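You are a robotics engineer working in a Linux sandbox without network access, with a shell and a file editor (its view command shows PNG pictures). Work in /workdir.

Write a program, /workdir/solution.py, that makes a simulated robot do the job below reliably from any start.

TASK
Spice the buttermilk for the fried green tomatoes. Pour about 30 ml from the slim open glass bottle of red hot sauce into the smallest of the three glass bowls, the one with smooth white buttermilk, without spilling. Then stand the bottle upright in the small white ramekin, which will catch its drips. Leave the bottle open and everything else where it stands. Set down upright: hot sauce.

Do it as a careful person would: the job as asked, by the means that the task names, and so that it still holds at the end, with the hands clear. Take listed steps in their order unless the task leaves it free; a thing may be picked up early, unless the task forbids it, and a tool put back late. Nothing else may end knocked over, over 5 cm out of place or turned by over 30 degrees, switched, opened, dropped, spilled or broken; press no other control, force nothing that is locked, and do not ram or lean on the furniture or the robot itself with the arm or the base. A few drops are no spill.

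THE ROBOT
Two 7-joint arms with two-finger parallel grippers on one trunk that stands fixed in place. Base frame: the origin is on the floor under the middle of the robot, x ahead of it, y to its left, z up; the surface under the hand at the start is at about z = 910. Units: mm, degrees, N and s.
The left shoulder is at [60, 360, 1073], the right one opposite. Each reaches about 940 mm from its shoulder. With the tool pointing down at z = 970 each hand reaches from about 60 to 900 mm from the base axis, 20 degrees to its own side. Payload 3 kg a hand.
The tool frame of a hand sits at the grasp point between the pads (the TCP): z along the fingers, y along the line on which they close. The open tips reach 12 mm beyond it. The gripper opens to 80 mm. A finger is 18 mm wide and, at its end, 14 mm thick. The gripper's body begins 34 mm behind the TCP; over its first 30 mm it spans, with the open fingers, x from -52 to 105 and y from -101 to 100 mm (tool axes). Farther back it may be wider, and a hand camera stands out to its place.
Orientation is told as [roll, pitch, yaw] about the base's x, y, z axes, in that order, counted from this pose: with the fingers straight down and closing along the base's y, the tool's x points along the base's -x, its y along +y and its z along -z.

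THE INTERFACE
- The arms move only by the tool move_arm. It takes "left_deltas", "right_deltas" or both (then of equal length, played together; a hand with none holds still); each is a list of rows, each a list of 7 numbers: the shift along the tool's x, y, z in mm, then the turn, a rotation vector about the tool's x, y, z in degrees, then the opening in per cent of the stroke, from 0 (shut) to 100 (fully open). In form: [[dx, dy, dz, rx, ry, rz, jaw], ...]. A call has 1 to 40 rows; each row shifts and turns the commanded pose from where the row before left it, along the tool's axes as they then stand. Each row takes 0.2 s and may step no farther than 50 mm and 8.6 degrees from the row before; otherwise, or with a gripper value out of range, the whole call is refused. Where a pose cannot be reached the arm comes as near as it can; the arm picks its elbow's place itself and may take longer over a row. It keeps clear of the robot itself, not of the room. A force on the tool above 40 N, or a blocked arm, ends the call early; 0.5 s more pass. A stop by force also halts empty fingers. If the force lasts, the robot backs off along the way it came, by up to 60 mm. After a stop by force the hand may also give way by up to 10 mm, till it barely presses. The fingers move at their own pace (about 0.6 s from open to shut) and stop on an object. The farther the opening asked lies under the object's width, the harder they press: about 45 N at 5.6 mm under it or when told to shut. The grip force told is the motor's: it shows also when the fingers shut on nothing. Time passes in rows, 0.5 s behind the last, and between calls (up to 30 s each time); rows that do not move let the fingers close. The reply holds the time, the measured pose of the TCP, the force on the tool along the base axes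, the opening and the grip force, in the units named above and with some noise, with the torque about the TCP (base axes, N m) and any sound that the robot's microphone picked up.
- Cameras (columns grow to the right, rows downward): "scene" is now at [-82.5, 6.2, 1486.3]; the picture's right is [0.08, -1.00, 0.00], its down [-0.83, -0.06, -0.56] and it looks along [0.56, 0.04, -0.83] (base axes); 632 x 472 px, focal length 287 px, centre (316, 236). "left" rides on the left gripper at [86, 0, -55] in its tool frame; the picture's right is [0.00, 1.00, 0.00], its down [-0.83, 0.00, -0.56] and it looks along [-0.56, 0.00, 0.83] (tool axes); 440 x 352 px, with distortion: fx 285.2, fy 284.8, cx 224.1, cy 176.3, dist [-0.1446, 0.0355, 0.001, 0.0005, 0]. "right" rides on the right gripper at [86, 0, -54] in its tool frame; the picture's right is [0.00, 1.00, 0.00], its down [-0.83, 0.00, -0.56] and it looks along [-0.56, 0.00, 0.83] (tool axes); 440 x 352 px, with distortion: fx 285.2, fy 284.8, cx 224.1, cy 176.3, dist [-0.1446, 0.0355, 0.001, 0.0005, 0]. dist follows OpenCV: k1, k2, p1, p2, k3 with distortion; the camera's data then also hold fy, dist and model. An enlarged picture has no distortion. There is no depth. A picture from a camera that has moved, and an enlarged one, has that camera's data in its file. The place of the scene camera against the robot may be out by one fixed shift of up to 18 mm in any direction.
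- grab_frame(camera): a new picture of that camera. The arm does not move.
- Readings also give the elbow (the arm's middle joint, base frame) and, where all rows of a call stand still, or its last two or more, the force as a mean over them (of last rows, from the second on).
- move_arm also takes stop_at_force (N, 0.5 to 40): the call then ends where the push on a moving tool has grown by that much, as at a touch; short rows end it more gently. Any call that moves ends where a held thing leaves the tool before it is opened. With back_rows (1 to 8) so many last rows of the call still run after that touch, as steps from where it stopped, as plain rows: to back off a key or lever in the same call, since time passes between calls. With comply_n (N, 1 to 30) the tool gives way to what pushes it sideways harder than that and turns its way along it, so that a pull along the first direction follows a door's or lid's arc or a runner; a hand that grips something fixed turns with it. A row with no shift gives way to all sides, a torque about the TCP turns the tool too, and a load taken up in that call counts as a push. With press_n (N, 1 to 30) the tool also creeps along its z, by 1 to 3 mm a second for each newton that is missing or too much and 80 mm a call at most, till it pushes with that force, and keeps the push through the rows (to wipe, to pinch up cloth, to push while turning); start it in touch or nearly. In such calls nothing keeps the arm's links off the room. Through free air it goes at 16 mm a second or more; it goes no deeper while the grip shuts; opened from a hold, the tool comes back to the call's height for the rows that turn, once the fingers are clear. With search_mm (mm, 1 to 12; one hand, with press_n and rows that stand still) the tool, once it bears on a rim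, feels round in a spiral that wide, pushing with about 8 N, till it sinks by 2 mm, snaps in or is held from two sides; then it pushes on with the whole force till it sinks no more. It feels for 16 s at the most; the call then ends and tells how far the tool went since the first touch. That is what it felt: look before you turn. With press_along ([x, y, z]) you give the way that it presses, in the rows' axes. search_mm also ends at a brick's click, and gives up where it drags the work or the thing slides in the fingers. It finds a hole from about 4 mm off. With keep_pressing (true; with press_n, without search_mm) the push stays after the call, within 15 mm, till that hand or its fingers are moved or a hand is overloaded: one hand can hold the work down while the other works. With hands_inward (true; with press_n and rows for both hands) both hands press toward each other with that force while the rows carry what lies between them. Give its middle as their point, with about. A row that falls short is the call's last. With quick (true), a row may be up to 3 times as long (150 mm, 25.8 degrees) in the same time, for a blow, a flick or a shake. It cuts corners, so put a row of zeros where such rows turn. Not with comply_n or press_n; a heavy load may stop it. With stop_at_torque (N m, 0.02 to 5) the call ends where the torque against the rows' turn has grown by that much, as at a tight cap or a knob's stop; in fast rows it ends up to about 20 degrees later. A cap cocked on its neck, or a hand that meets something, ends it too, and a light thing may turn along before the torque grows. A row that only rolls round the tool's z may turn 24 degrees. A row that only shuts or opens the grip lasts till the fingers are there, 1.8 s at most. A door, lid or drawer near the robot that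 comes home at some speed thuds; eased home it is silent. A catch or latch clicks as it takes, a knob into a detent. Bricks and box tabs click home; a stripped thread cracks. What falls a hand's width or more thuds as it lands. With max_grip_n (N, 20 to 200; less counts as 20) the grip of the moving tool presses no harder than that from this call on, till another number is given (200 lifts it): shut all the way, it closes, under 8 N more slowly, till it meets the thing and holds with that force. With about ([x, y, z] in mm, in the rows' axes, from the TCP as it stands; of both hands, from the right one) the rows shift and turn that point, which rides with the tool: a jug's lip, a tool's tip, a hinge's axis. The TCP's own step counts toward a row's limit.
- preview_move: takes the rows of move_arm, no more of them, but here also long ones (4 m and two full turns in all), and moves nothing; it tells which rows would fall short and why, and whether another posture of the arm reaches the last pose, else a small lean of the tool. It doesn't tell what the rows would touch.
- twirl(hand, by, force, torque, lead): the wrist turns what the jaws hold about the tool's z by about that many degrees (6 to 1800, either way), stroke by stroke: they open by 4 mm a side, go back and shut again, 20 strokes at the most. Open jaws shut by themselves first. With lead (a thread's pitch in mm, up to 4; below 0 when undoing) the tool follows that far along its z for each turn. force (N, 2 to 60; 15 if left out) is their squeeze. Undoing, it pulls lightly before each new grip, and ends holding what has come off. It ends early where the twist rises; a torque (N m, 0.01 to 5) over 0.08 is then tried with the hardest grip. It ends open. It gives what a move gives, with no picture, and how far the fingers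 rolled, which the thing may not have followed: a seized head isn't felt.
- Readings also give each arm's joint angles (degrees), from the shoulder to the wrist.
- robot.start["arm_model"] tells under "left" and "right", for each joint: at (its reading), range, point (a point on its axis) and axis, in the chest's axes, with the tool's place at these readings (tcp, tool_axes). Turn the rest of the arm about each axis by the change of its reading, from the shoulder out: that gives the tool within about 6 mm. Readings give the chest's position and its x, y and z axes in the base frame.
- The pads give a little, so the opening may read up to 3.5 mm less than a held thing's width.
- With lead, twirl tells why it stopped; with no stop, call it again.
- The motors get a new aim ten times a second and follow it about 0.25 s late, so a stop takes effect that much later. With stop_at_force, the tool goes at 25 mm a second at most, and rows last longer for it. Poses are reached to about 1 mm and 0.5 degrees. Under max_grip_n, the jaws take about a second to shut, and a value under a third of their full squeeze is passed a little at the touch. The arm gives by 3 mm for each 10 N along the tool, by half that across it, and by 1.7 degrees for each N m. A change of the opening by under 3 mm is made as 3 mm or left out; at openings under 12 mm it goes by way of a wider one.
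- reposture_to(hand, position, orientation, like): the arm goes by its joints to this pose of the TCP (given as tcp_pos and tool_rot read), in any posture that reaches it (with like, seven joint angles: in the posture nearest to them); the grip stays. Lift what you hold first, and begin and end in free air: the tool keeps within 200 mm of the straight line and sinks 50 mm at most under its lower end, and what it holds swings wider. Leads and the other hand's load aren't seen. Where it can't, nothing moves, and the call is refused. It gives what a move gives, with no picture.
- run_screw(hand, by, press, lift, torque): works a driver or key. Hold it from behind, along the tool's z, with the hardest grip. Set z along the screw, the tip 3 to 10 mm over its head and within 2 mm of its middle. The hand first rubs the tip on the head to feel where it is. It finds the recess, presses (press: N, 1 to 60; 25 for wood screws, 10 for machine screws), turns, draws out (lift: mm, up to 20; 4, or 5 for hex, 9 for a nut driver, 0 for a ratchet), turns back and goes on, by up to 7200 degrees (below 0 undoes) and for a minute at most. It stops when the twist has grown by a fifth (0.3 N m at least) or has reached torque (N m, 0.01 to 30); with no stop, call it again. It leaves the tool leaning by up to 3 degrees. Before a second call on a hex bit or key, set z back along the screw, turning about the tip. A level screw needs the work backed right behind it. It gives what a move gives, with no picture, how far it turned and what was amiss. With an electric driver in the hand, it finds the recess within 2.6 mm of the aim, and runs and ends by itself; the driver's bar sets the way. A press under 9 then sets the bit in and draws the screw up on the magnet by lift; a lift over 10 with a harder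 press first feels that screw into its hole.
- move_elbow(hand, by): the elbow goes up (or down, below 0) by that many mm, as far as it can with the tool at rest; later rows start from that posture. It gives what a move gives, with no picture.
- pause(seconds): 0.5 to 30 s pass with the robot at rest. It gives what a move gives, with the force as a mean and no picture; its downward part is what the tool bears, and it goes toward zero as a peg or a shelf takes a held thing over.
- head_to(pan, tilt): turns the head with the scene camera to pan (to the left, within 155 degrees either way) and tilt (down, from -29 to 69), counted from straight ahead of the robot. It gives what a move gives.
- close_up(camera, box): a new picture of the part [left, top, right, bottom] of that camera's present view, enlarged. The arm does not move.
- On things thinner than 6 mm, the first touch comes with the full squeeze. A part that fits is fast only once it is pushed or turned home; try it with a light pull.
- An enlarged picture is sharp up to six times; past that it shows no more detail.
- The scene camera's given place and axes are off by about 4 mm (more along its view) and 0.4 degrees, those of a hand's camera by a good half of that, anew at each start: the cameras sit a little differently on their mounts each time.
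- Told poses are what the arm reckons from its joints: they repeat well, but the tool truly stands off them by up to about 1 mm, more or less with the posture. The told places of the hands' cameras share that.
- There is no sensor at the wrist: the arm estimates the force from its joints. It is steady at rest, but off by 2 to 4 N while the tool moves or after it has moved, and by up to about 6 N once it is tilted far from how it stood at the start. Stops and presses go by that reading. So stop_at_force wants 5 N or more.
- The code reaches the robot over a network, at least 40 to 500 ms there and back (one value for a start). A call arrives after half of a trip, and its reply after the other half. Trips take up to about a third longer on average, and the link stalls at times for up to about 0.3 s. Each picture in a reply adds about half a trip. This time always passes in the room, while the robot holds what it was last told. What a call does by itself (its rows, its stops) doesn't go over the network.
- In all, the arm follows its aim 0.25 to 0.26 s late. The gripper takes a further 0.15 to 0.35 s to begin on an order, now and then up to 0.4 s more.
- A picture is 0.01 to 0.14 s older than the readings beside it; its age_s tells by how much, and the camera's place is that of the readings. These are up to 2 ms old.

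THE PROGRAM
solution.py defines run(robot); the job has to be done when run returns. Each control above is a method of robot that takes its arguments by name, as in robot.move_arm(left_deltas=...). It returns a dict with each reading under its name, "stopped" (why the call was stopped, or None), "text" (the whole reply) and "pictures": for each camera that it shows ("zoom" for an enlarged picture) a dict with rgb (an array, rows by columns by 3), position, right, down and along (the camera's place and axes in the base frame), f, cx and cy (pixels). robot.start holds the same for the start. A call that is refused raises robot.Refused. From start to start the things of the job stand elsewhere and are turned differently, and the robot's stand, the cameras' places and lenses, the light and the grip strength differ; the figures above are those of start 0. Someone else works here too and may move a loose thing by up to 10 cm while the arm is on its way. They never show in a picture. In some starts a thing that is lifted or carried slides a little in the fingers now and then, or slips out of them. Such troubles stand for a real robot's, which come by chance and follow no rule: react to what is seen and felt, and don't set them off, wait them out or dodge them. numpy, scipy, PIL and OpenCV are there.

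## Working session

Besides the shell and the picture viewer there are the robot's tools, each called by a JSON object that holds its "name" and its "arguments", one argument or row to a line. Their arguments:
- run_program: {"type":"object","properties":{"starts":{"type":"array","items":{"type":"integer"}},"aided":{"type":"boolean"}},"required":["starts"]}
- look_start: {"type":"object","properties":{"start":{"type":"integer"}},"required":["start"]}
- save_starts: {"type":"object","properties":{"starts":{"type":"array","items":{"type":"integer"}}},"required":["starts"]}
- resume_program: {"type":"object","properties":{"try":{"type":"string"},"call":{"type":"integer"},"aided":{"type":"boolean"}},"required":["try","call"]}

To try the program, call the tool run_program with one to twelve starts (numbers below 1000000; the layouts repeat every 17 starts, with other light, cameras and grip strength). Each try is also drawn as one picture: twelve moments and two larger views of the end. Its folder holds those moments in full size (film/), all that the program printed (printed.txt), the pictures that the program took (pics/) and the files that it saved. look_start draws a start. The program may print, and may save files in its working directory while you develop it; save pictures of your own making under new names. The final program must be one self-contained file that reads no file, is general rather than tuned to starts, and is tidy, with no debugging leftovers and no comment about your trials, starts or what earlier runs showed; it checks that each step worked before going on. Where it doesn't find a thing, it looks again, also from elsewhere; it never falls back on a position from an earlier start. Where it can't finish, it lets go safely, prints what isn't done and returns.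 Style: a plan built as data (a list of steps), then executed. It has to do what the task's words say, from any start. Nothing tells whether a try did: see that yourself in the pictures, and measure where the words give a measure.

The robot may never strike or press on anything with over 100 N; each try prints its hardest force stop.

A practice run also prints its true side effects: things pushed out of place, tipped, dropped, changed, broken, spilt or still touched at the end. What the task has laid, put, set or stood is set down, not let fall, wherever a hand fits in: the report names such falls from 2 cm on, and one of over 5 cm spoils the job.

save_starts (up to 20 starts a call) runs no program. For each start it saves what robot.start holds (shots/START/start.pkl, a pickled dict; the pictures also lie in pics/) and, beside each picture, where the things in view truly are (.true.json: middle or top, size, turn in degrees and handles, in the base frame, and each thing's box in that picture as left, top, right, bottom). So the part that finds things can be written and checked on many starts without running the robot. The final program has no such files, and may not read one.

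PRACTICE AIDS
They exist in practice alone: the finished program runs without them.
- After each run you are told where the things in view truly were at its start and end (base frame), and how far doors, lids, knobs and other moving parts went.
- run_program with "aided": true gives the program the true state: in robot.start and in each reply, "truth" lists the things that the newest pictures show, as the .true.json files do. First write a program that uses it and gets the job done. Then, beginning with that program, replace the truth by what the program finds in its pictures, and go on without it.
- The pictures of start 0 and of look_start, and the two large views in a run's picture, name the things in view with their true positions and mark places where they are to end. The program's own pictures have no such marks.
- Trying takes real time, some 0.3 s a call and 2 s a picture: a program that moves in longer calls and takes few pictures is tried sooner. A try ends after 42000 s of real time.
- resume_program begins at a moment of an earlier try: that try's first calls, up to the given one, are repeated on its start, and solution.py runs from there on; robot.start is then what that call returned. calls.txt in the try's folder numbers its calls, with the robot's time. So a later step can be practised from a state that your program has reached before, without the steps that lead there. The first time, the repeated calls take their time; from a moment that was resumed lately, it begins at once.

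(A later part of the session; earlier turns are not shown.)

View /workdir/ov0.png

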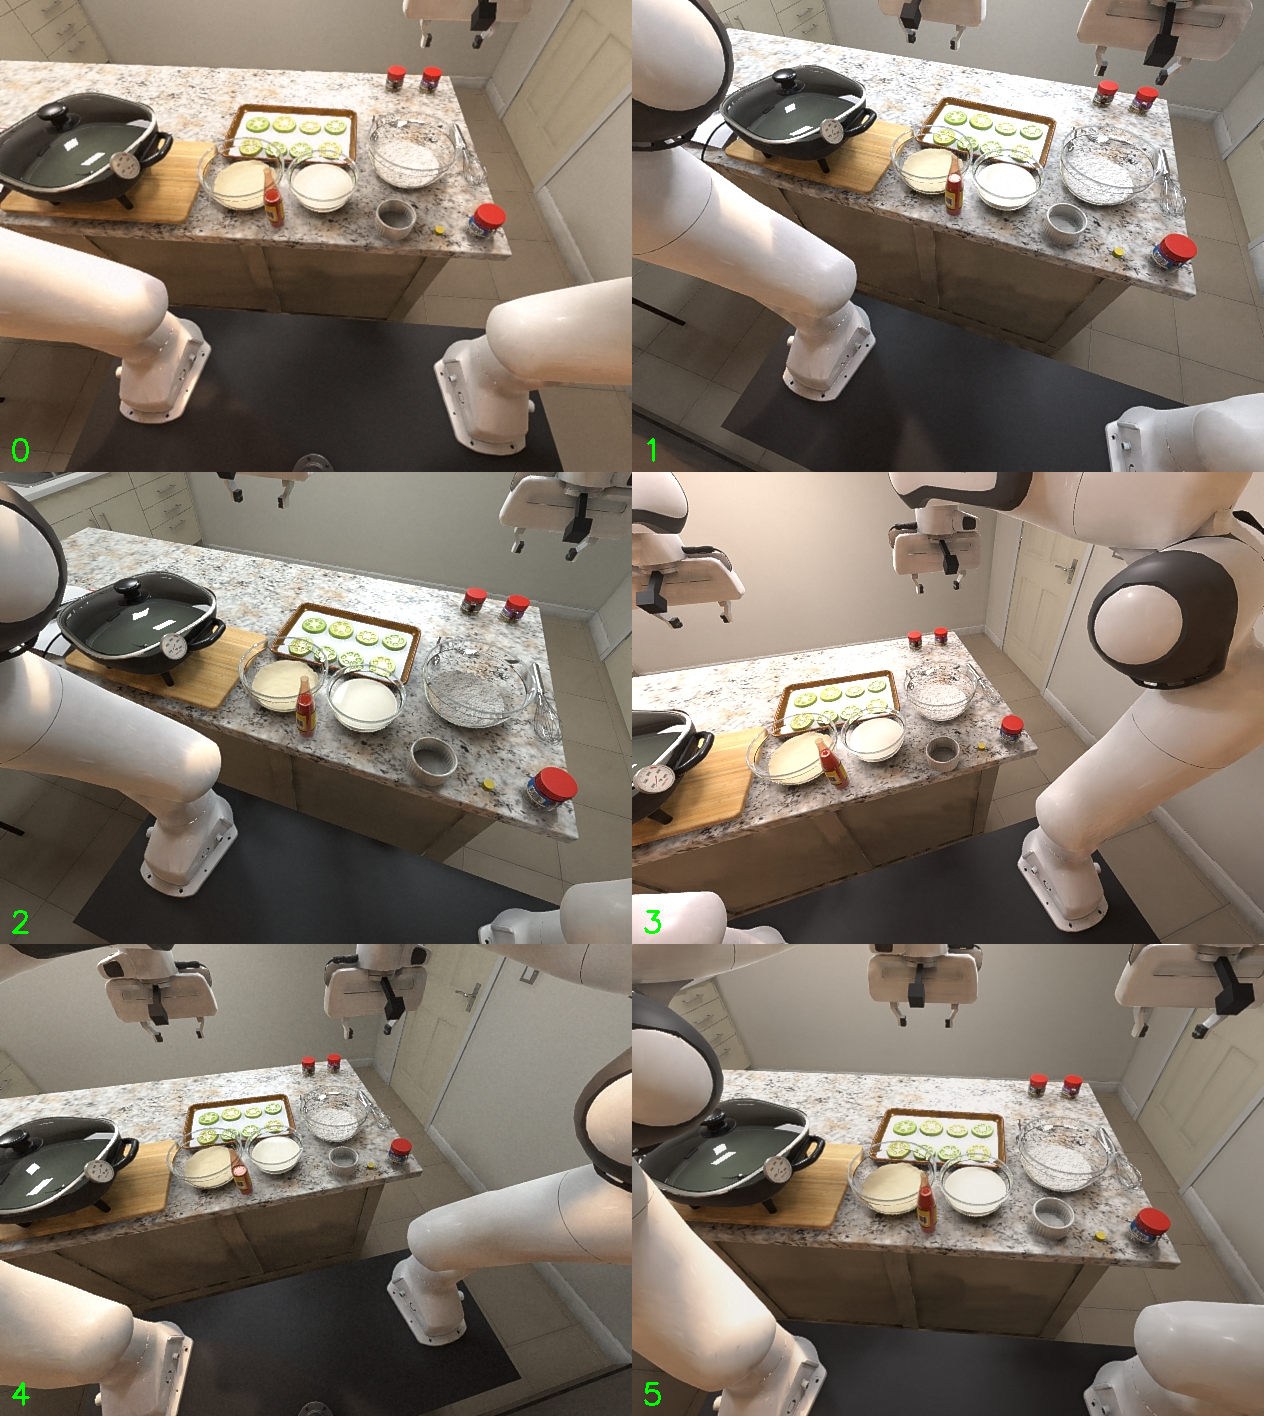

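View /workdir/ov1.png

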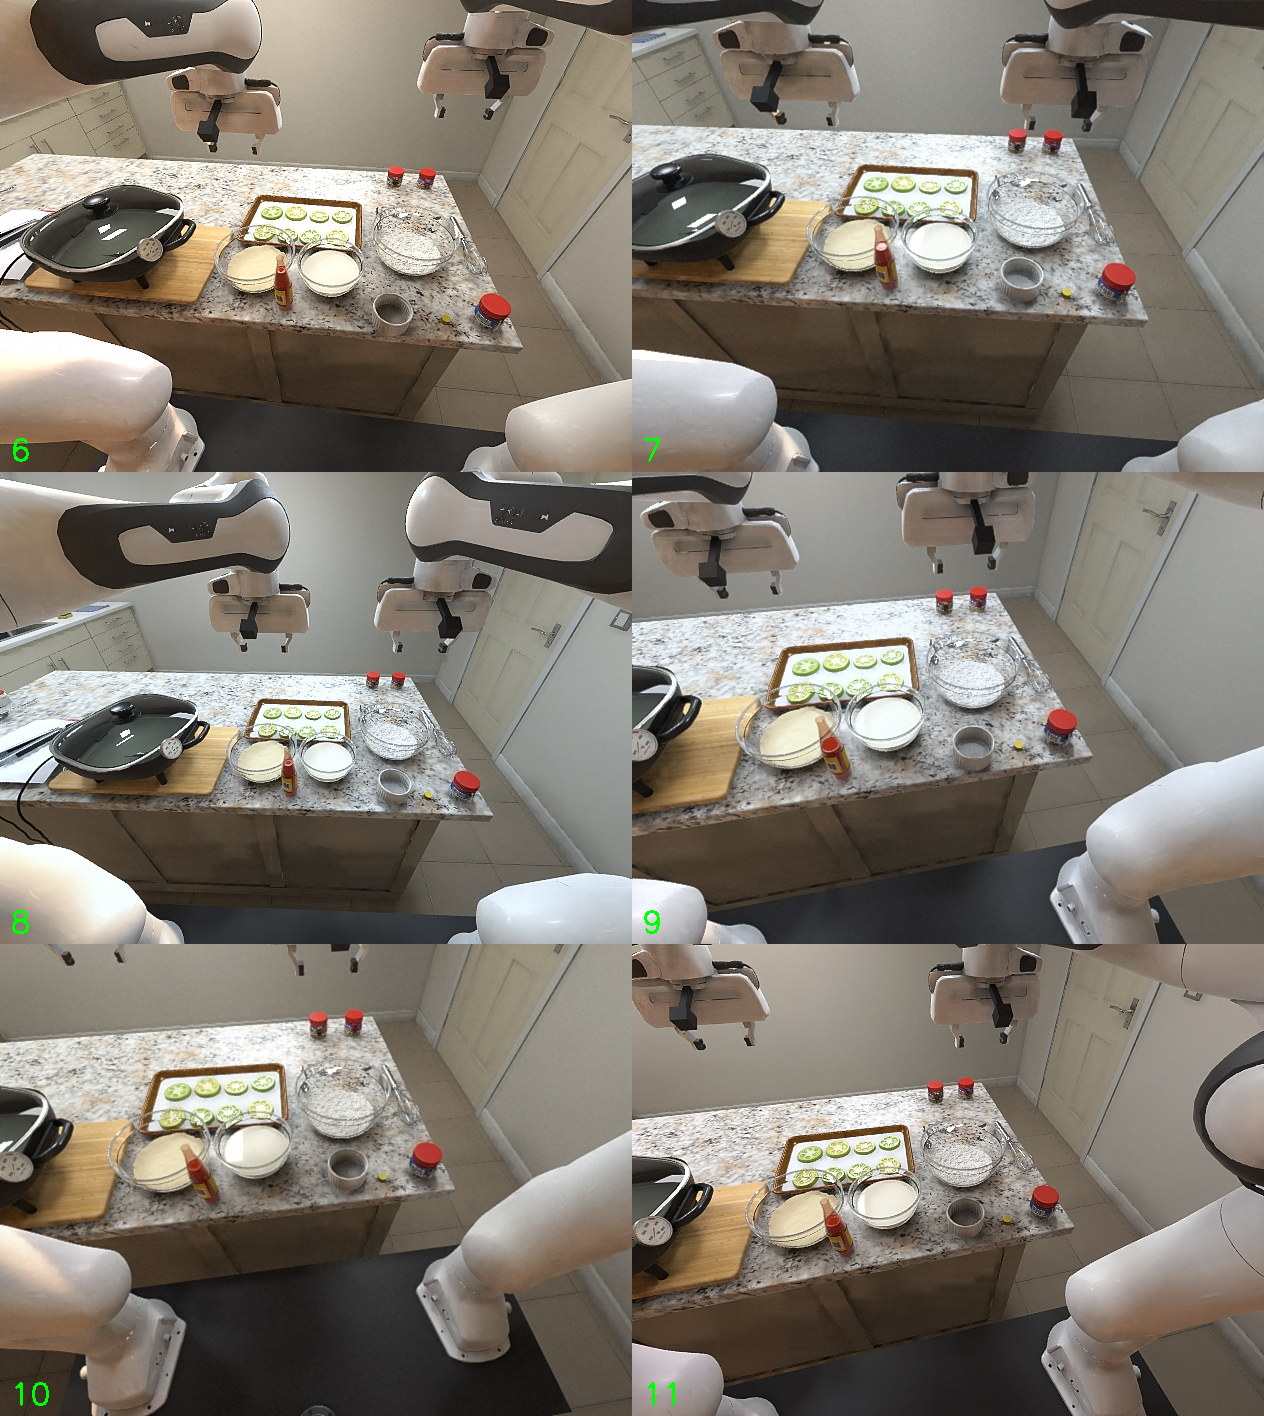

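View /workdir/ov2.png

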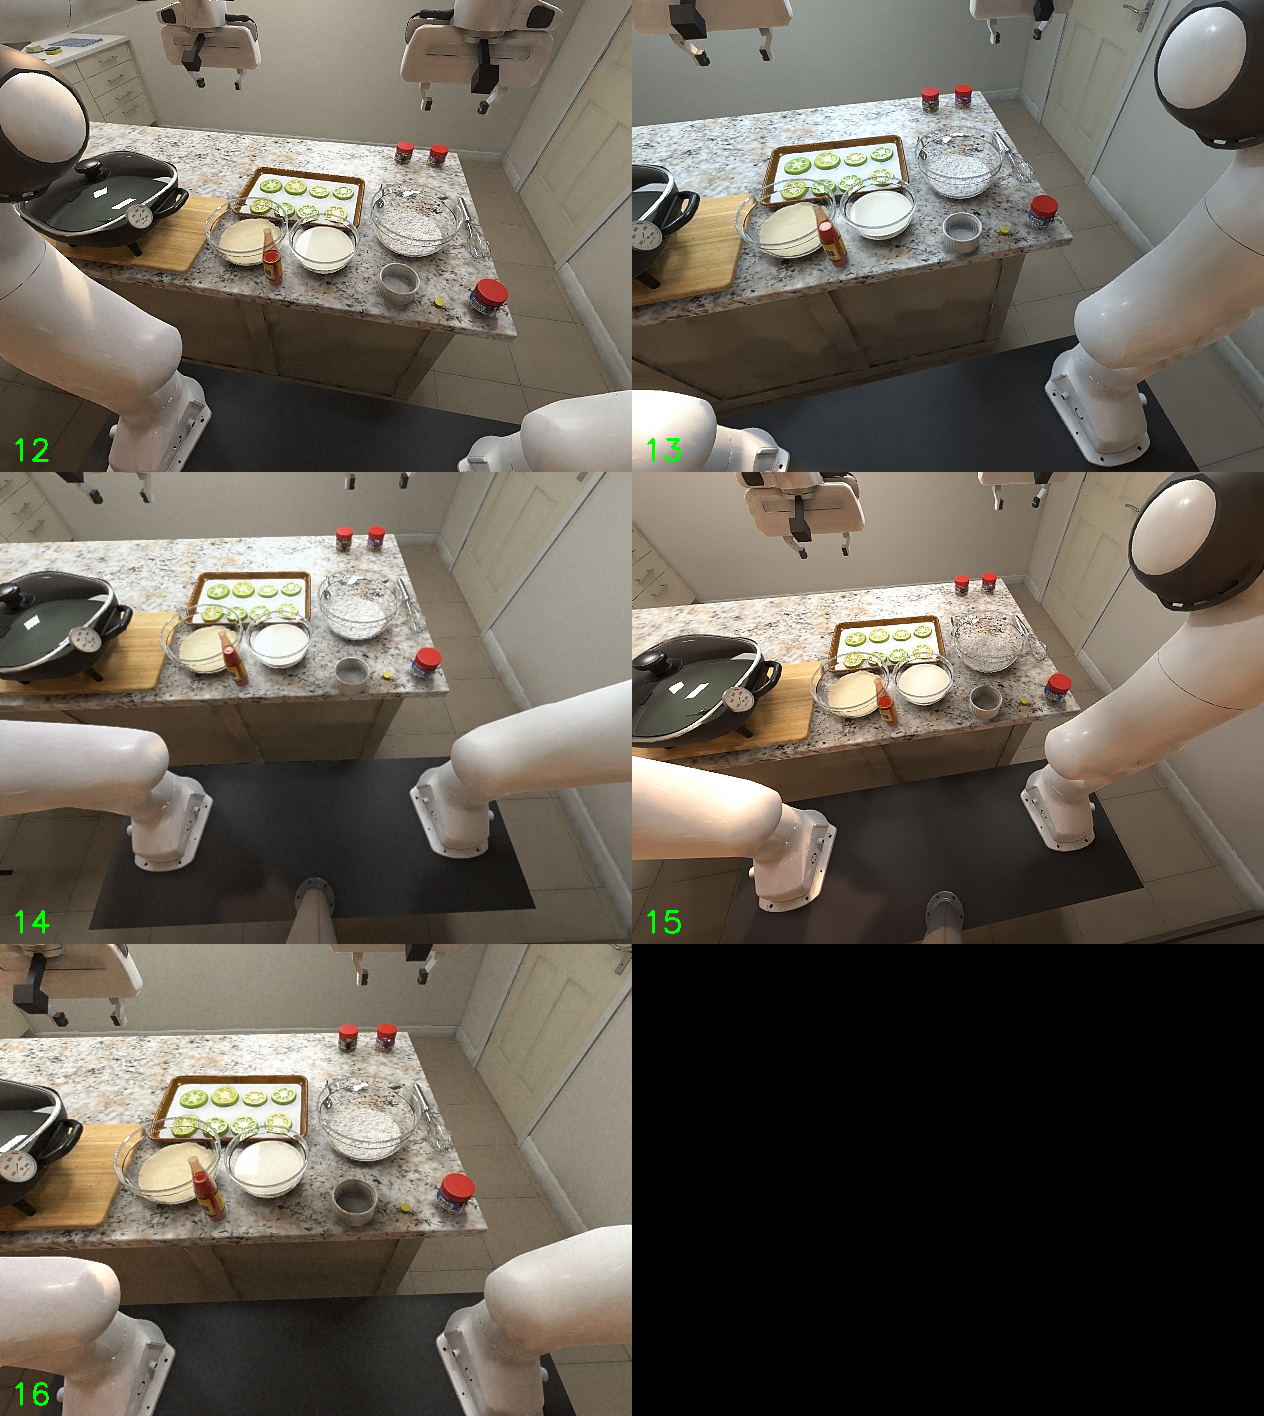

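```bash
cd /workdir; cat > solution.py <<'E'
import numpy as np, pickle
def proj(p,X):
    d=np.array(X,float)-p['position']; z=d@p['along']
    return p['cx']+p['f']*(d@p['right'])/z, p['cy']+p['f']*(d@p['down'])/z
def run(robot):
    T={t['name']:t for t in robot.start['truth']} if isinstance(robot.start['truth'],list) else robot.start['truth']
    print(robot.start['truth'])
    r=robot.head_to(pan=0,tilt=50)
    print(r['text'], list(r['pictures']))
    r=robot.grab_frame(camera='scene')
    print(r['text'], list(r['pictures']))
    p=r['pictures']['scene']
    for n in ('hot sauce bottle','buttermilk bowl','sauce bowl'):
        u,v=proj(p,T[n]['centre'])
        r=robot.close_up(camera='scene',box=[int(u-52),int(v-39),int(u+52),int(v+39)])
        z=r['pictures']['zoom']
        print(r['text'],{k:(v if k!='rgb' else v.shape) for k,v in z.items()})
    print([m for m in dir(robot) if not m.startswith('_')])
E
```

```text
(no output)
```

{"name": "run_program", "arguments": {
  "starts": [0],
  "aided": true
}}

```text
start 0: the program ran to its end; ended at 2 s after 5 calls; force stops 0; side effects: none; picture: runs/002_start0/film.png
truly, at the start (base frame, mm): hot sauce bottle middle [332.0, 125.0, 995.0], turned 128.0 degrees; buttermilk bowl middle [428.0, 21.0, 949.0], turned 90.0 degrees; sauce bowl middle [343.0, -153.0, 933.0], turned 134.0 degrees; flour bowl middle [540.0, -200.0, 963.0], turned 90.0 degrees; salt jar cap middle [342.0, -355.0, 969.0], turned 102.0 degrees; whisk middle [600.0, -375.0, 937.0], turned -180.0 degrees; teaspoon middle [715.0, -120.0, 917.0], turned 176.0 degrees; crumb bowl middle [429.0, 216.0, 956.0], turned 90.0 degrees; hot sauce cap middle [330.0, -260.0, 917.0], turned 90.0 degrees; dial thermometer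 middle [357.0, 509.0, 1029.0], turned -10.0 degrees; salt jar middle [342.0, -355.0, 942.0], turned 102.0 degrees; dredging fork middle [745.0, -250.0, 921.0], turned 94.0 degrees; green tomato slice middle [597.0, 8.0, 920.0], turned -129.0 degrees; green tomato slice middle [584.0, 165.0, 921.0], turned 137.0 degrees; green tomato slice middle [594.0, 241.0, 920.0], turned 90.0 degrees; green tomato slice middle [706.0, -3.0, 920.0], turned 59.0 degrees
truly, at the end (base frame, mm): hot sauce bottle middle [332.0, 125.0, 995.0], turned 128.0 degrees; buttermilk bowl middle [428.0, 21.0, 949.0], turned 90.0 degrees; sauce bowl middle [343.0, -153.0, 933.0], turned 134.0 degrees; flour bowl middle [540.0, -200.0, 963.0], turned 90.0 degrees; salt jar cap middle [342.0, -355.0, 969.0], turned 102.0 degrees; whisk middle [600.0, -375.0, 937.0], turned -180.0 degrees; teaspoon middle [715.0, -120.0, 917.0], turned 176.0 degrees; crumb bowl middle [429.0, 216.0, 956.0], turned 90.0 degrees; hot sauce cap middle [330.0, -260.0, 917.0], turned 90.0 degrees; dial thermometer middle [357.0, 509.0, 1029.0], turned -10.0 degrees; salt jar middle [342.0, -355.0, 942.0], turned 102.0 degrees; dredging fork middle [745.0, -250.0, 921.0], turned 94.0 degrees; green tomato slice middle [597.0, 8.0, 920.0], turned -129.0 degrees; green tomato slice middle [584.0, 165.0, 921.0], turned 137.0 degrees; green tomato slice middle [594.0, 241.0, 920.0], turned 90.0 degrees; green tomato slice middle [706.0, -3.0, 920.0], turned 59.0 degrees
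yaw': 102.0, 'tilt': 0, 'foot_top_z': [910.0, 974.0]}, {'name': 'dredging fork', 'centre': [745.0, -250.0, 921.0], 'size': [195.0, 25.0, 22.0], 'yaw': 94.0, 'tilt': 0, 'foot_top_z': [910.0, 932.0], 'handles': [[747.0, -277.0, 917.0]]}, {'name': 'green tomato slice', 'centre': [597.0, 8.0, 920.0], 'size': [73.0, 71.0, 10.0], 'yaw': -129.0, 'tilt': 0, 'foot_top_z': [915.0, 925.0]}, {'name': 'green tomato slice', 'centre': [584.0, 165.0, 921.0], 'size': [62.0, 66.0, 13.0], 'yaw': 137.0, 'tilt': 0, 'foot_top_z': [915.0, 928.0]}, {'name': 'green tomato slice', 'centre': [594.0, 241.0, 920.0], 'size': [76.0, 78.0, 11.0], 'yaw': 90.0, 'tilt': 0, 'foot_top_z': [915.0, 926.0]}, {'name': 'green tomato slice', 'centre': [706.0, -3.0, 920.0], 'size': [69.0, 71.0, 11.0], 'yaw': 59.0, 'tilt': 0, 'foot_top_z': [915.0, 926.0]}]
t: 1.2
left_tcp_pos: [495.0, 202.0, 1322.5]
left_tool_rot: [0.0, -0.1, 0.0]
left_force: [0.0, 0.1, 0.1]
left_torque: [0.0, 0.0, 0.0]
left_gripper_width: 79.9
left_grasp_force: 0.1
left_joint angles: [8.1, -14.2, 9.8, 96.7, 2.3, 97.2, 17.9]
left_elbow: [60.1, 346.0, 1399.1]
right_tcp_pos: [527.4, -205.9, 1238.1]
right_tool_rot: [0.1, 0.0, 0.1]
right_force: [0.1, -0.1, 0.1]
right_torque: [0.0, 0.02, 0.01]
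right_gripper_width: 79.9
right_grasp_force: 0.0
right_joint angles: [9.8, -12.3, 7.4, 107.6, 1.6, 84.5, 16.8]
right_elbow: [70.8, -347.0, 1399.1]
chest position: [0.0, 0.1, 1073.2]
chest axes: [[1.0, 0.0, 0.0], [0.0, 1.0, 0.0], [0.0, 0.0, 1.0]]
head pan, tilt: [-0.1, 50.0] []
taken ['scene']
6.05 times; it has an f, cx and cy of its own {'position': array([-7.4600e+01, -1.0000e-01,  1.4954e+03]), 'right': array([-0.0013, -1.    ,  0.    ]), 'down': array([-0.766 ,  0.001 , -0.6428]), 'along': array([ 0.6428, -0.0008, -0.766 ]), 'f': 1736.9, 'cx': 654.9, 'cy': 211.8, 'age_s': 0.032, 'rgb': (472, 632, 3)}
6.05 times; it has an f, cx and cy of its own {'position': array([-7.4600e+01, -1.0000e-01,  1.4954e+03]), 'right': array([-0.0013, -1.    ,  0.    ]), 'down': array([-0.766 ,  0.001 , -0.6428]), 'along': array([ 0.6428, -0.0008, -0.766 ]), 'f': 1736.9, 'cx': 370.5, 'cy': 320.7, 'age_s': 0.019, 'rgb': (472, 632, 3)}
6.05 times; it has an f, cx and cy of its own {'position': array([-7.4600e+01, -1.0000e-01,  1.4954e+03]), 'right': array([-0.0013, -1.    ,  0.    ]), 'down': array([-0.766 ,  0.001 , -0.6428]), 'along': array([ 0.6428, -0.0008, -0.766 ]), 'f': 1736.9, 'cx': -59.2, 'cy': 133.1, 'age_s': 0.019, 'rgb': (472, 632, 3)}
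['Refused', 'start']
```

```bash
cd /workdir; ls -R runs/002_start0; cat runs/002_start0/calls.txt; cd runs/002_start0/pics; python3 -c "
import cv2,glob,numpy as np
f=sorted(glob.glob('*zoom.png'));print(f)
a=[cv2.imread(x) for x in f]
cv2.imwrite('/workdir/t.png',np.vstack([np.hstack(a[:2]),np.hstack([a[2],a[2]*0])]))"
```

```text
runs/002_start0:
calls.txt
film
film.png
pics
printed.txt
solution.py

runs/002_start0/film:
00_0s.png
01_0s.png
02_0s.png
03_1s.png
04_1s.png
05_1s.png
06_1s.png
07_1s.png
08_1s.png
09_2s.png
10_2s.png
11_2s.png

runs/002_start0/pics:
000_left.json
000_left.png
000_right.json
000_right.png
000_scene.json
000_scene.png
002_scene.json
002_scene.png
003_zoom.json
003_zoom.png
004_zoom.json
004_zoom.png
005_zoom.json
005_zoom.png
1 1.2 s head_to
2 1.3 s grab_frame
3 1.5 s close_up
4 1.7 s close_up
5 1.9 s close_up
['003_zoom.png', '004_zoom.png', '005_zoom.png']
```

View /workdir/t.png

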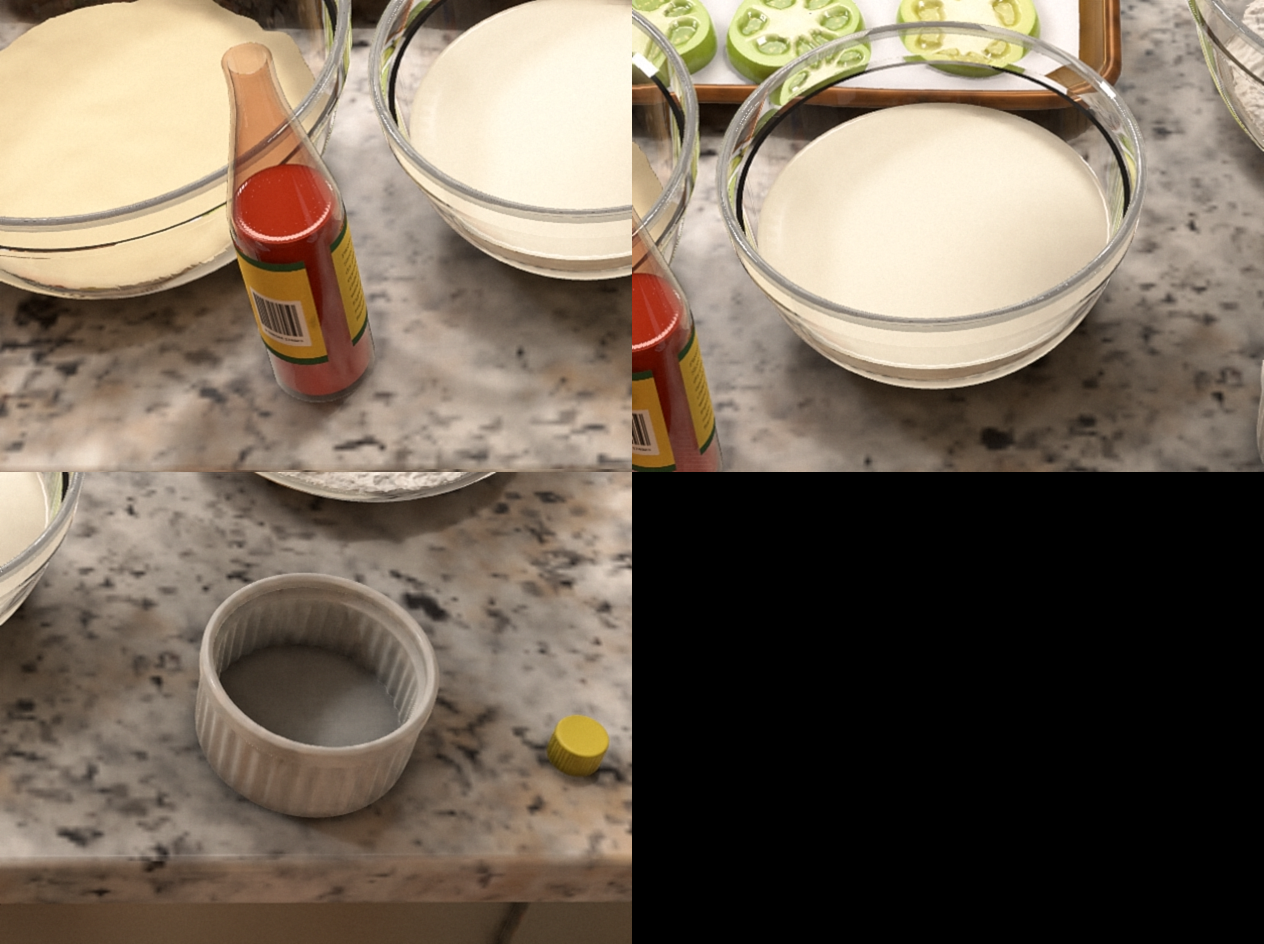

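```bash
cd /workdir; cat > kin.py <<'E'
import numpy as np,pickle
from scipy.spatial.transform import Rotation as Ro
from scipy.optimize import least_squares
R0=np.diag([-1.,1,-1])
def rot(rpy): return Ro.from_euler('xyz',rpy,degrees=True).as_matrix()@R0
M=pickle.load(open('shots/0/start.pkl','rb'))['arm_model']
CH=np.array([0,0,1073.])
def fk(h,q,m=M):
    m=m[h];R=np.eye(3);t=np.zeros(3);pts=[]
    for i in range(7):
        p=np.array(m['point'][i]);a=np.array(m['axis'][i]);a=a/np.linalg.norm(a)
        pts.append(R@p+t+CH)
        Ri=Ro.from_rotvec(a*np.radians(q[i]-m['at'][i])).as_matrix()
        t=t+R@(p-Ri@p);R=R@Ri
    return R@np.array(m['tcp'])+t+CH,R@np.array(m['tool_axes']).T,pts
def ik(h,P,R,q0,w=0.02):
    rg=np.array(M[h]['range'])
    def f(q):
        p,r,_=fk(h,q)
        return np.r_[p-P,300*Ro.from_matrix(r@R.T).as_rotvec(),w*(q-q0)]
    s=least_squares(f,np.clip(q0,rg[:,0]+1,rg[:,1]-1),bounds=(rg[:,0],rg[:,1]))
    return s.x,np.linalg.norm(s.fun[:6])
def side(yaw,down):
    y,d=np.radians([yaw,down])
    z=np.array([np.cos(y)*np.cos(d),np.sin(y)*np.cos(d),-np.sin(d)])
    x=np.array([np.cos(y)*np.sin(d),np.sin(y)*np.sin(d),np.cos(d)])
    return np.c_[x,np.cross(z,x),z]
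if __name__=='__main__':
    np.set_printoptions(precision=0,suppress=True)
    rng=np.random.default_rng(0)
    for h in('right','left'):
      for name,P,R in [('grasp',[332,125,1000],side(0,10)),('grasp',[282,75,1000],side(0,10)),('grasp',[282,175,1000],side(0,10)),('grasp',[382,175,1000],side(0,10)),('pour',[350,21,1030],side(0,100)),('ram',[343,-153,1010],side(30,10)),('ram',[343,-153,1010],side(0,10)),('ram',[285,-200,1010],side(0,10)),('ram',[285,-200,1010],side(-30,10)),('ram',[405,-226,1010],side(-20,10))]:
        print(h,name,P)
        rg=np.array(M[h]['range']);out=[]
        for k in range(12):
            q,e=ik(h,np.array(P,float),R,np.array([rng.uniform(-90,90),0,0,120,rng.uniform(-120,120),80,rng.uniform(-180,90)]))
            if e<1: out.append((min((q-rg[:,0]).min(),(rg[:,1]-q).min()),q,fk(h,q)[2][3],fk(h,q)[2][4]))
        out.sort(key=lambda a:-a[0])
        for o in out[:3]: print('    ',round(o[0]),*o[1:])
E
python3 kin.py
```

```text
right grasp [332, 125, 1000]
     42 [ 90.  12. -11. 132. -91.  74. -37.] [  76. -215. 1365.] [ 140.   72. 1105.]
     42 [ 71.  12.   8. 132. -93.  77. -37.] [  95. -219. 1365.] [ 140.   72. 1105.]
     42 [ 66.  12.  14. 132. -94.  78. -37.] [ 101. -220. 1365.] [ 140.   72. 1105.]
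right grasp [282, 75, 1000]
     32 [ 53.   5.  33. 142. -90.  82. -34.] [  83. -256. 1382.] [  91.   26. 1108.]
     32 [ 52.   5.  34. 142. -90.  82. -34.] [  83. -256. 1382.] [  91.   26. 1108.]
     32 [ 70.   4.  15. 142. -89.  80. -34.] [  75. -255. 1382.] [  91.   26. 1108.]
right grasp [282, 175, 1000]
     51 [ 81.  18.   5. 123. -87.  81. -40.] [  79. -187. 1349.] [  90.  119. 1103.]
     51 [ 82.  18.   5. 123. -87.  81. -40.] [  78. -187. 1349.] [  90.  119. 1103.]
     51 [ 90.  18.  -4. 123. -86.  79. -40.] [  66. -186. 1349.] [  90.  119. 1103.]
right grasp [382, 175, 1000]
     54 [ 83.  20.  -9. 120. -93.  70. -40.] [  95. -178. 1342.] [ 190.  118. 1102.]
     54 [ 75.  20.  -0. 120. -95.  72. -41.] [ 108. -182. 1342.] [ 190.  118. 1102.]
     54 [ 73.  20.   2. 120. -95.  73. -41.] [ 111. -182. 1342.] [ 190.  118. 1102.]
right pour [350, 21, 1030]
     44 [ -14.  -12.   62.  130.   20.   64. -143.] [  52. -283. 1390.] [ 317.  -32. 1246.]
     44 [   5.   -8.   44.  130.   14.   63. -139.] [  72. -302. 1394.] [ 321.  -37. 1245.]
     44 [  48.   -6.    2.  130.    9.   62. -135.] [  92. -319. 1395.] [ 325.  -42. 1245.]
right ram [343, -153, 1010]
right ram [343, -153, 1010]
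     0 [-14. -80. 103. 158. 161.  -8. 119.] [-225. -204. 1108.] [ 132.  -76. 1004.]
     0 [ -23.  -53.  116.  174.   81.  -33. -156.] [-162. -183. 1235.] [ 125. -188.  967.]
     0 [-14. -80. 103. 158. 161.  -8. 119.] [-225. -204. 1108.] [ 132.  -76. 1004.]
right ram [285, -200, 1010]
     0 [  -0.  -62.  118.  174.  131.  -22. -194.] [-236. -285. 1189.] [  66. -179.  962.]
     0 [  -0.  -62.  118.  174.  131.  -22. -194.] [-236. -285. 1189.] [  66. -179.  962.]
     0 [  -0.  -62.  118.  174.  131.  -22. -194.] [-236. -285. 1189.] [  66. -179.  962.]
right ram [285, -200, 1010]
     2 [ 74. -26.   6. 172. -66.  90. -32.] [  33. -420. 1393.] [  96. -145. 1119.]
     1 [ 62. -27.  19. 173. -64.  85. -34.] [  -1. -414. 1389.] [  95. -147. 1117.]
     1 [ 60. -28.  21. 173. -64.  85. -35.] [  -4. -414. 1389.] [  94. -148. 1117.]
right ram [405, -226, 1010]
     2 [  2. -35.  44. 172. -98.  46. -29.] [ -78. -308. 1365.] [ 212. -200. 1122.]
     2 [  32.  -27.   14.  172. -103.   63.  -32.] [ -12. -381. 1391.] [ 210. -204. 1120.]
     1 [  36.  -27.   10.  173. -103.   64.  -32.] [  -5. -389. 1392.] [ 210. -204. 1119.]
left grasp [332, 125, 1000]
     9 [ -18.  -66.  117.  165.  104.  -20. -174.] [-207.  198. 1168.] [113. 134. 950.]
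     0 [  33.  -31.   35.  174. -100.   54.  -28.] [ -54.  379. 1378.] [ 142.  166. 1113.]
     0 [  42.  -29.   26.  174. -101.   58.  -29.] [ -29.  391. 1386.] [ 142.  167. 1112.]
left grasp [282, 75, 1000]
     6 [ 70. -19.  12. 168. -90.  74. -31.] [  33.  381. 1398.] [  91.  120. 1110.]
     6 [ 67. -20.  16. 168. -89.  73. -31.] [  26.  380. 1397.] [  91.  120. 1110.]
     6 [ 83. -19.  -1. 168. -91.  78. -31.] [  58.  385. 1399.] [  91.  120. 1110.]
left grasp [282, 175, 1000]
     0 [   3.  -99.   83.  170. -129.  -24.   33.] [-257.  292. 1033.] [  91.  127. 1108.]
left grasp [382, 175, 1000]
     0 [-21. -86. 105. 159. 164.   1. 119.] [-206.  171. 1075.] [171.  98. 995.]
     0 [  12.  -36.   39.  174. -119.   42.  -17.] [ -80.  336. 1367.] [ 193.  201. 1119.]
     0 [  12.  -36.   39.  174. -119.   42.  -17.] [ -80.  336. 1367.] [ 193.  200. 1119.]
left pour [350, 21, 1030]
     39 [ -11.  -19.   55.  135.   24.   66. -150.] [  15.  282. 1387.] [ 311.   64. 1247.]
     38 [  12.  -13.   34.  136.   16.   63. -144.] [  46.  316. 1396.] [ 316.   73. 1246.]
     38 [  15.  -13.   31.  136.   15.   63. -143.] [  50.  319. 1397.] [ 317.   74. 1246.]
left ram [343, -153, 1010]
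     70 [ 82.  29.  -1. 104. -68.  98. -44.] [  93.  137. 1309.] [ 146. -197. 1109.]
     70 [ 83.  29.  -2. 104. -67.  97. -44.] [  90.  136. 1309.] [ 145. -197. 1108.]
     70 [ 77.  29.   5. 104. -70. 100. -43.] [ 104.  138. 1309.] [ 146. -197. 1109.]
left ram [343, -153, 1010]
     48 [ 82.  15.  -4. 126. -92.  74. -40.] [  87.  203. 1358.] [ 151.  -97. 1113.]
     48 [ 74.  15.   5. 126. -93.  76. -40.] [  97.  205. 1358.] [ 151.  -97. 1112.]
     48 [ 70.  15.   9. 126. -94.  77. -40.] [ 102.  206. 1358.] [ 151.  -97. 1112.]
left ram [285, -200, 1010]
     56 [ 70.  21.  18. 118. -90.  85. -42.] [ 100.  177. 1341.] [  92. -141. 1110.]
     56 [ 70.  21.  17. 118. -90.  85. -42.] [  99.  177. 1341.] [  92. -141. 1110.]
     56 [ 63.  22.  26. 118. -92.  88. -42.] [ 114.  178. 1339.] [  92. -141. 1110.]
left ram [285, -200, 1010]
     41 [  83.    9.   -4.  133. -119.   57.  -33.] [  82.  231. 1372.] [ 143.  -63. 1119.]
     41 [  75.    9.    4.  133. -119.   58.  -33.] [  89.  232. 1372.] [ 144.  -63. 1118.]
     40 [  37.   12.   43.  134. -122.   64.  -36.] [ 125.  240. 1370.] [ 145.  -59. 1116.]
left ram [405, -226, 1010]
     53 [-52. -46. 109. 115. -98.  23. -26.] [ -30.  119. 1273.] [ 240. -124. 1124.]
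     49 [  77.   20.   -9.  118. -115.   53.  -37.] [ 114.  183. 1342.] [ 243. -111. 1115.]
     48 [  70.   20.   -2.  118. -116.   55.  -38.] [ 125.  187. 1342.] [ 243. -110. 1115.]
```

```bash
cd /workdir; cat > base.py <<'E'
import numpy as np, pickle
from scipy.spatial.transform import Rotation as Ro
R0=np.diag([-1.,1,-1])
def rot(rpy): return Ro.from_euler('xyz',rpy,degrees=True).as_matrix()@R0
def rpy(R):
    import warnings
    with warnings.catch_warnings():
        warnings.simplefilter('ignore')
        return [float(a) for a in Ro.from_matrix(R@R0.T).as_euler('xyz',degrees=True)]
def side(yaw,down):
    y,d=np.radians([yaw,down])
    z=np.array([np.cos(y)*np.cos(d),np.sin(y)*np.cos(d),-np.sin(d)])
    x=np.array([np.cos(y)*np.sin(d),np.sin(y)*np.sin(d),np.cos(d)])
    return np.c_[x,np.cross(z,x),z]
def proj(p,X):
    d=np.array(X,float)-p['position']; z=d@p['along']
    return p['cx']+p['f']*(d@p['right'])/z, p['cy']+p['f']*(d@p['down'])/z
class Arm:
    def __init__(s,robot,h):
        s.robot,s.h,s.r,s.jaw=robot,h,robot.start,100
    def pose(s): return np.array(s.r[s.h+'_tcp_pos'],float),rot(s.r[s.h+'_tool_rot'])
    def rows(s,poses,step=30,turn=6):
        P,R=s.pose();rows=[]
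        for P1,R1 in poses:
            P1=np.array(P1,float)
            w=Ro.from_matrix(R.T@R1).as_rotvec(degrees=True)
            n=int(max(1,np.ceil(np.linalg.norm(P1-P)/step),np.ceil(np.linalg.norm(w)/turn)))
            d=(P1-P)/n
            for i in range(n):
                rows.append([*map(float,R.T@d),*map(float,w/n),s.jaw])
                R=R@Ro.from_rotvec(w/n,degrees=True).as_matrix()
            P=P1
        return rows
    def go(s,poses,step=30,turn=6,**kw):
        rows=s.rows(poses,step,turn)
        for i in range(0,len(rows),40):
            s.r=s.robot.move_arm(**{s.h+'_deltas':rows[i:i+40]},**kw)
            if s.r['stopped']: print('STOP',s.r['stopped']);break
        s.show()
        return s.r
    def show(s):
        r=s.r;h=s.h
        print(r['t'],h,r[h+'_tcp_pos'],r[h+'_tool_rot'],'q',r[h+'_joint angles'],'F',r[h+'_force'],r[h+'_torque'],'w',r[h+'_gripper_width'],r[h+'_grasp_force'],list(r['pictures']))
    def rep(s,P,R,like=None):
        kw={} if like is None else {'like':like}
        s.r=s.robot.reposture_to(hand=s.h,position=[float(a) for a in P],orientation=rpy(R),**kw)
        s.show()
def zoom(robot,cam,X,half):
    p=robot.grab_frame(camera=cam)['pictures'][cam]
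    u,v=proj(p,X);H,W=p['rgb'].shape[:2];hv=half*H/W
    u=np.clip(u,half,W-half);v=np.clip(v,hv,H-hv)
    return robot.close_up(camera=cam,box=[int(u-half),int(v-hv),int(u+half),int(v+hv)])['pictures']['zoom']
E
cat base.py > solution.py; cat >> solution.py <<'E'
def run(robot):
    T={t['name']:t for t in robot.start['truth']}
    b=np.array(T['hot sauce bottle']['centre'])
    A=Arm(robot,'right')
    robot.head_to(pan=0,tilt=50)
    A.rep([260,60,1150],side(0,10),like=[80,12,0,130,-90,78,-37])
    print(A.r['text'])
    r=A.go([([b[0]-120,b[1],1020],side(0,0))])
    print(r['text'])
    zoom(robot,'right',b,130)
    A.go([([b[0]-120,b[1],980],side(0,-15))])
    zoom(robot,'right',b,130)
    A.go([([b[0]-120,b[1],980],side(0,-30))])
    zoom(robot,'right',b,130)
    zoom(robot,'right',b+[0,0,50],70)
    zoom(robot,'right',b+[0,0,0],70)
    zoom(robot,'right',b+[0,0,-50],70)
    zoom(robot,'scene',[b[0]-160,b[1],1000],100)
E
```

```text
(no output)
```

{"name": "run_program", "arguments": {
  "starts": [0],
  "aided": true
}}

```text
start 0: the program ran to its end; ended at 11 s after 19 calls; force stops 0; side effects: none; picture: runs/003_start0/film.png
truly, at the start (base frame, mm): hot sauce bottle middle [332.0, 125.0, 995.0], turned 128.0 degrees; buttermilk bowl middle [428.0, 21.0, 949.0], turned 90.0 degrees; sauce bowl middle [343.0, -153.0, 933.0], turned 134.0 degrees; flour bowl middle [540.0, -200.0, 963.0], turned 90.0 degrees; salt jar cap middle [342.0, -355.0, 969.0], turned 102.0 degrees; whisk middle [600.0, -375.0, 937.0], turned -180.0 degrees; teaspoon middle [715.0, -120.0, 917.0], turned 176.0 degrees; crumb bowl middle [429.0, 216.0, 956.0], turned 90.0 degrees; hot sauce cap middle [330.0, -260.0, 917.0], turned 90.0 degrees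; dial thermometer middle [357.0, 509.0, 1029.0], turned -10.0 degrees; salt jar middle [342.0, -355.0, 942.0], turned 102.0 degrees; dredging fork middle [745.0, -250.0, 921.0], turned 94.0 degrees; green tomato slice middle [597.0, 8.0, 920.0], turned -129.0 degrees; green tomato slice middle [584.0, 165.0, 921.0], turned 137.0 degrees; green tomato slice middle [594.0, 241.0, 920.0], turned 90.0 degrees; green tomato slice middle [706.0, -3.0, 920.0], turned 59.0 degrees
truly, at the end (base frame, mm): hot sauce bottle middle [332.0, 125.0, 995.0], turned 128.0 degrees; buttermilk bowl middle [428.0, 21.0, 949.0], turned 90.0 degrees; crumb bowl middle [429.0, 216.0, 956.0], turned 90.0 degrees; dial thermometer middle [357.0, 509.0, 1029.0], turned -10.0 degrees; green tomato slice middle [584.0, 165.0, 921.0], turned 137.0 degrees; green tomato slice middle [587.0, 93.0, 920.0], turned -176.0 degrees; green tomato slice middle [594.0, 241.0, 920.0], turned 90.0 degrees; green tomato slice middle [597.0, 8.0, 920.0], turned -129.0 degrees; baking tray middle [659.0, 126.0, 922.0], turned 88.0 degrees; paper towel middle [659.0, 127.0, 914.0], its own corners [[766.0, -52.0, 915.0], [776.0, 300.0, 914.0], [552.0, 306.0, 914.0], [542.0, -46.0, 914.0]], 100% lying open
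4.0 right [259.3, 59.9, 1150.3] [0.4, 80.0, -179.3] q [81.3, -16.5, 7.2, 142.9, -81.5, 81.3, -54.3] F [-0.4, -0.5, 1.4] [0.09, 0.22, 0.36] w 79.9 0.1 []
t: 4.0
left_tcp_pos: [495.1, 202.0, 1322.4]
left_tool_rot: [0.0, -0.1, 0.0]
left_force: [-0.1, -0.4, -0.1]
left_torque: [0.05, -0.12, -0.01]
left_gripper_width: 79.9
left_grasp_force: 0.1
left_joint angles: [8.1, -14.1, 9.8, 96.7, 2.3, 97.2, 17.9]
left_elbow: [60.1, 346.0, 1399.1]
right_tcp_pos: [259.3, 59.9, 1150.3]
right_tool_rot: [0.4, 80.0, -179.3]
right_force: [-0.4, -0.5, 1.4]
right_torque: [0.09, 0.22, 0.36]
right_gripper_width: 79.9
right_grasp_force: 0.1
right_joint angles: [81.3, -16.5, 7.2, 142.9, -81.5, 81.3, -54.3]
right_elbow: [47.8, -368.8, 1399.1]
chest position: [0.0, 0.1, 1073.2]
chest axes: [[1.0, 0.0, 0.0], [0.0, 1.0, 0.0], [0.0, 0.0, 1.0]]
head pan, tilt: [0.0, 50.0]
5.8 right [212.9, 125.6, 1019.6] [-109.8, 89.9, 69.7] q [83.9, 14.0, 13.8, 131.6, -85.5, 97.2, -34.1] F [-1.9, -0.9, 1.9] [0.0, 0.36, 0.5] w 79.9 0.1 []
t: 5.8
left_tcp_pos: [495.1, 201.5, 1322.4]
left_tool_rot: [0.0, -0.1, 0.0]
left_force: [0.2, -0.6, 0.1]
left_torque: [0.03, -0.02, 0.03]
left_gripper_width: 79.9
left_grasp_force: 0.0
left_joint angles: [8.1, -14.1, 9.8, 96.7, 2.4, 97.2, 17.9]
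left_elbow: [60.1, 346.0, 1399.1]
right_tcp_pos: [212.9, 125.6, 1019.6]
right_tool_rot: [-109.8, 89.9, 69.7]
right_force: [-1.9, -0.9, 1.9]
right_torque: [0.0, 0.36, 0.5]
right_gripper_width: 79.9
right_grasp_force: 0.1
right_joint angles: [83.9, 14.0, 13.8, 131.6, -85.5, 97.2, -34.1]
right_elbow: [57.0, -203.9, 1359.9]
right joints allow a turn about the tool's z of: [150.0, -170.0]
chest position: [0.0, -0.2, 1073.2]
chest axes: [[1.0, 0.0, 0.0], [0.0, 1.0, 0.0003], [0.0, -0.0003, 1.0]]
head pan, tilt: [0.0, 50.0]
7.5 right [211.9, 124.9, 980.4] [-178.8, 75.1, 1.6] q [89.6, 27.0, 9.5, 128.7, -91.2, 110.6, -25.2] F [-1.4, -0.6, 1.8] [0.14, 0.23, 0.4] w 79.9 0.1 []
9.1 right [212.4, 125.3, 979.6] [180.0, 59.8, 0.0] q [93.0, 36.0, 5.6, 124.9, -95.1, 123.9, -22.7] F [-2.2, -0.6, 2.5] [0.09, 0.54, 0.51] w 79.9 0.1 []
```

```bash
cd /workdir; ls runs/003_start0/pics; cat > mont.py <<'E'
import cv2,sys,numpy as np,glob
def mont(files,cols,out='/workdir/t.png',scale=1.0):
    a=[cv2.imread(f) if isinstance(f,str) else f for f in files]
    H=max(x.shape[0] for x in a);W=max(x.shape[1] for x in a)
    b=[]
    for f,x in zip(files,a):
        y=np.zeros((H,W,3),np.uint8);y[:x.shape[0],:x.shape[1]]=x
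        if isinstance(f,str): cv2.putText(y,f.split('/')[-1][:-4],(4,14),0,.5,(0,255,0),1)
        b.append(y)
    while len(b)%cols:b.append(b[0]*0)
    im=np.vstack([np.hstack(b[i:i+cols]) for i in range(0,len(b),cols)])
    if scale!=1: im=cv2.resize(im,None,fx=scale,fy=scale,interpolation=cv2.INTER_AREA)
    cv2.imwrite(out,im)
if __name__=='__main__':
    mont(sys.argv[3:],int(sys.argv[1]),scale=float(sys.argv[2]))
E
cd runs/003_start0/pics; python3 /workdir/mont.py 3 1 *zoom.png 00[4-9]_right.png
```

```text
000_left.json
000_left.png
000_right.json
000_right.png
000_scene.json
000_scene.png
005_right.json
005_right.png
006_zoom.json
006_zoom.png
008_right.json
008_right.png
009_zoom.json
009_zoom.png
011_right.json
011_right.png
012_zoom.json
012_zoom.png
013_right.json
013_right.png
014_zoom.json
014_zoom.png
015_right.json
015_right.png
016_zoom.json
016_zoom.png
017_right.json
017_right.png
018_zoom.json
018_zoom.png
019_scene.json
019_scene.png
020_zoom.json
020_zoom.png
```

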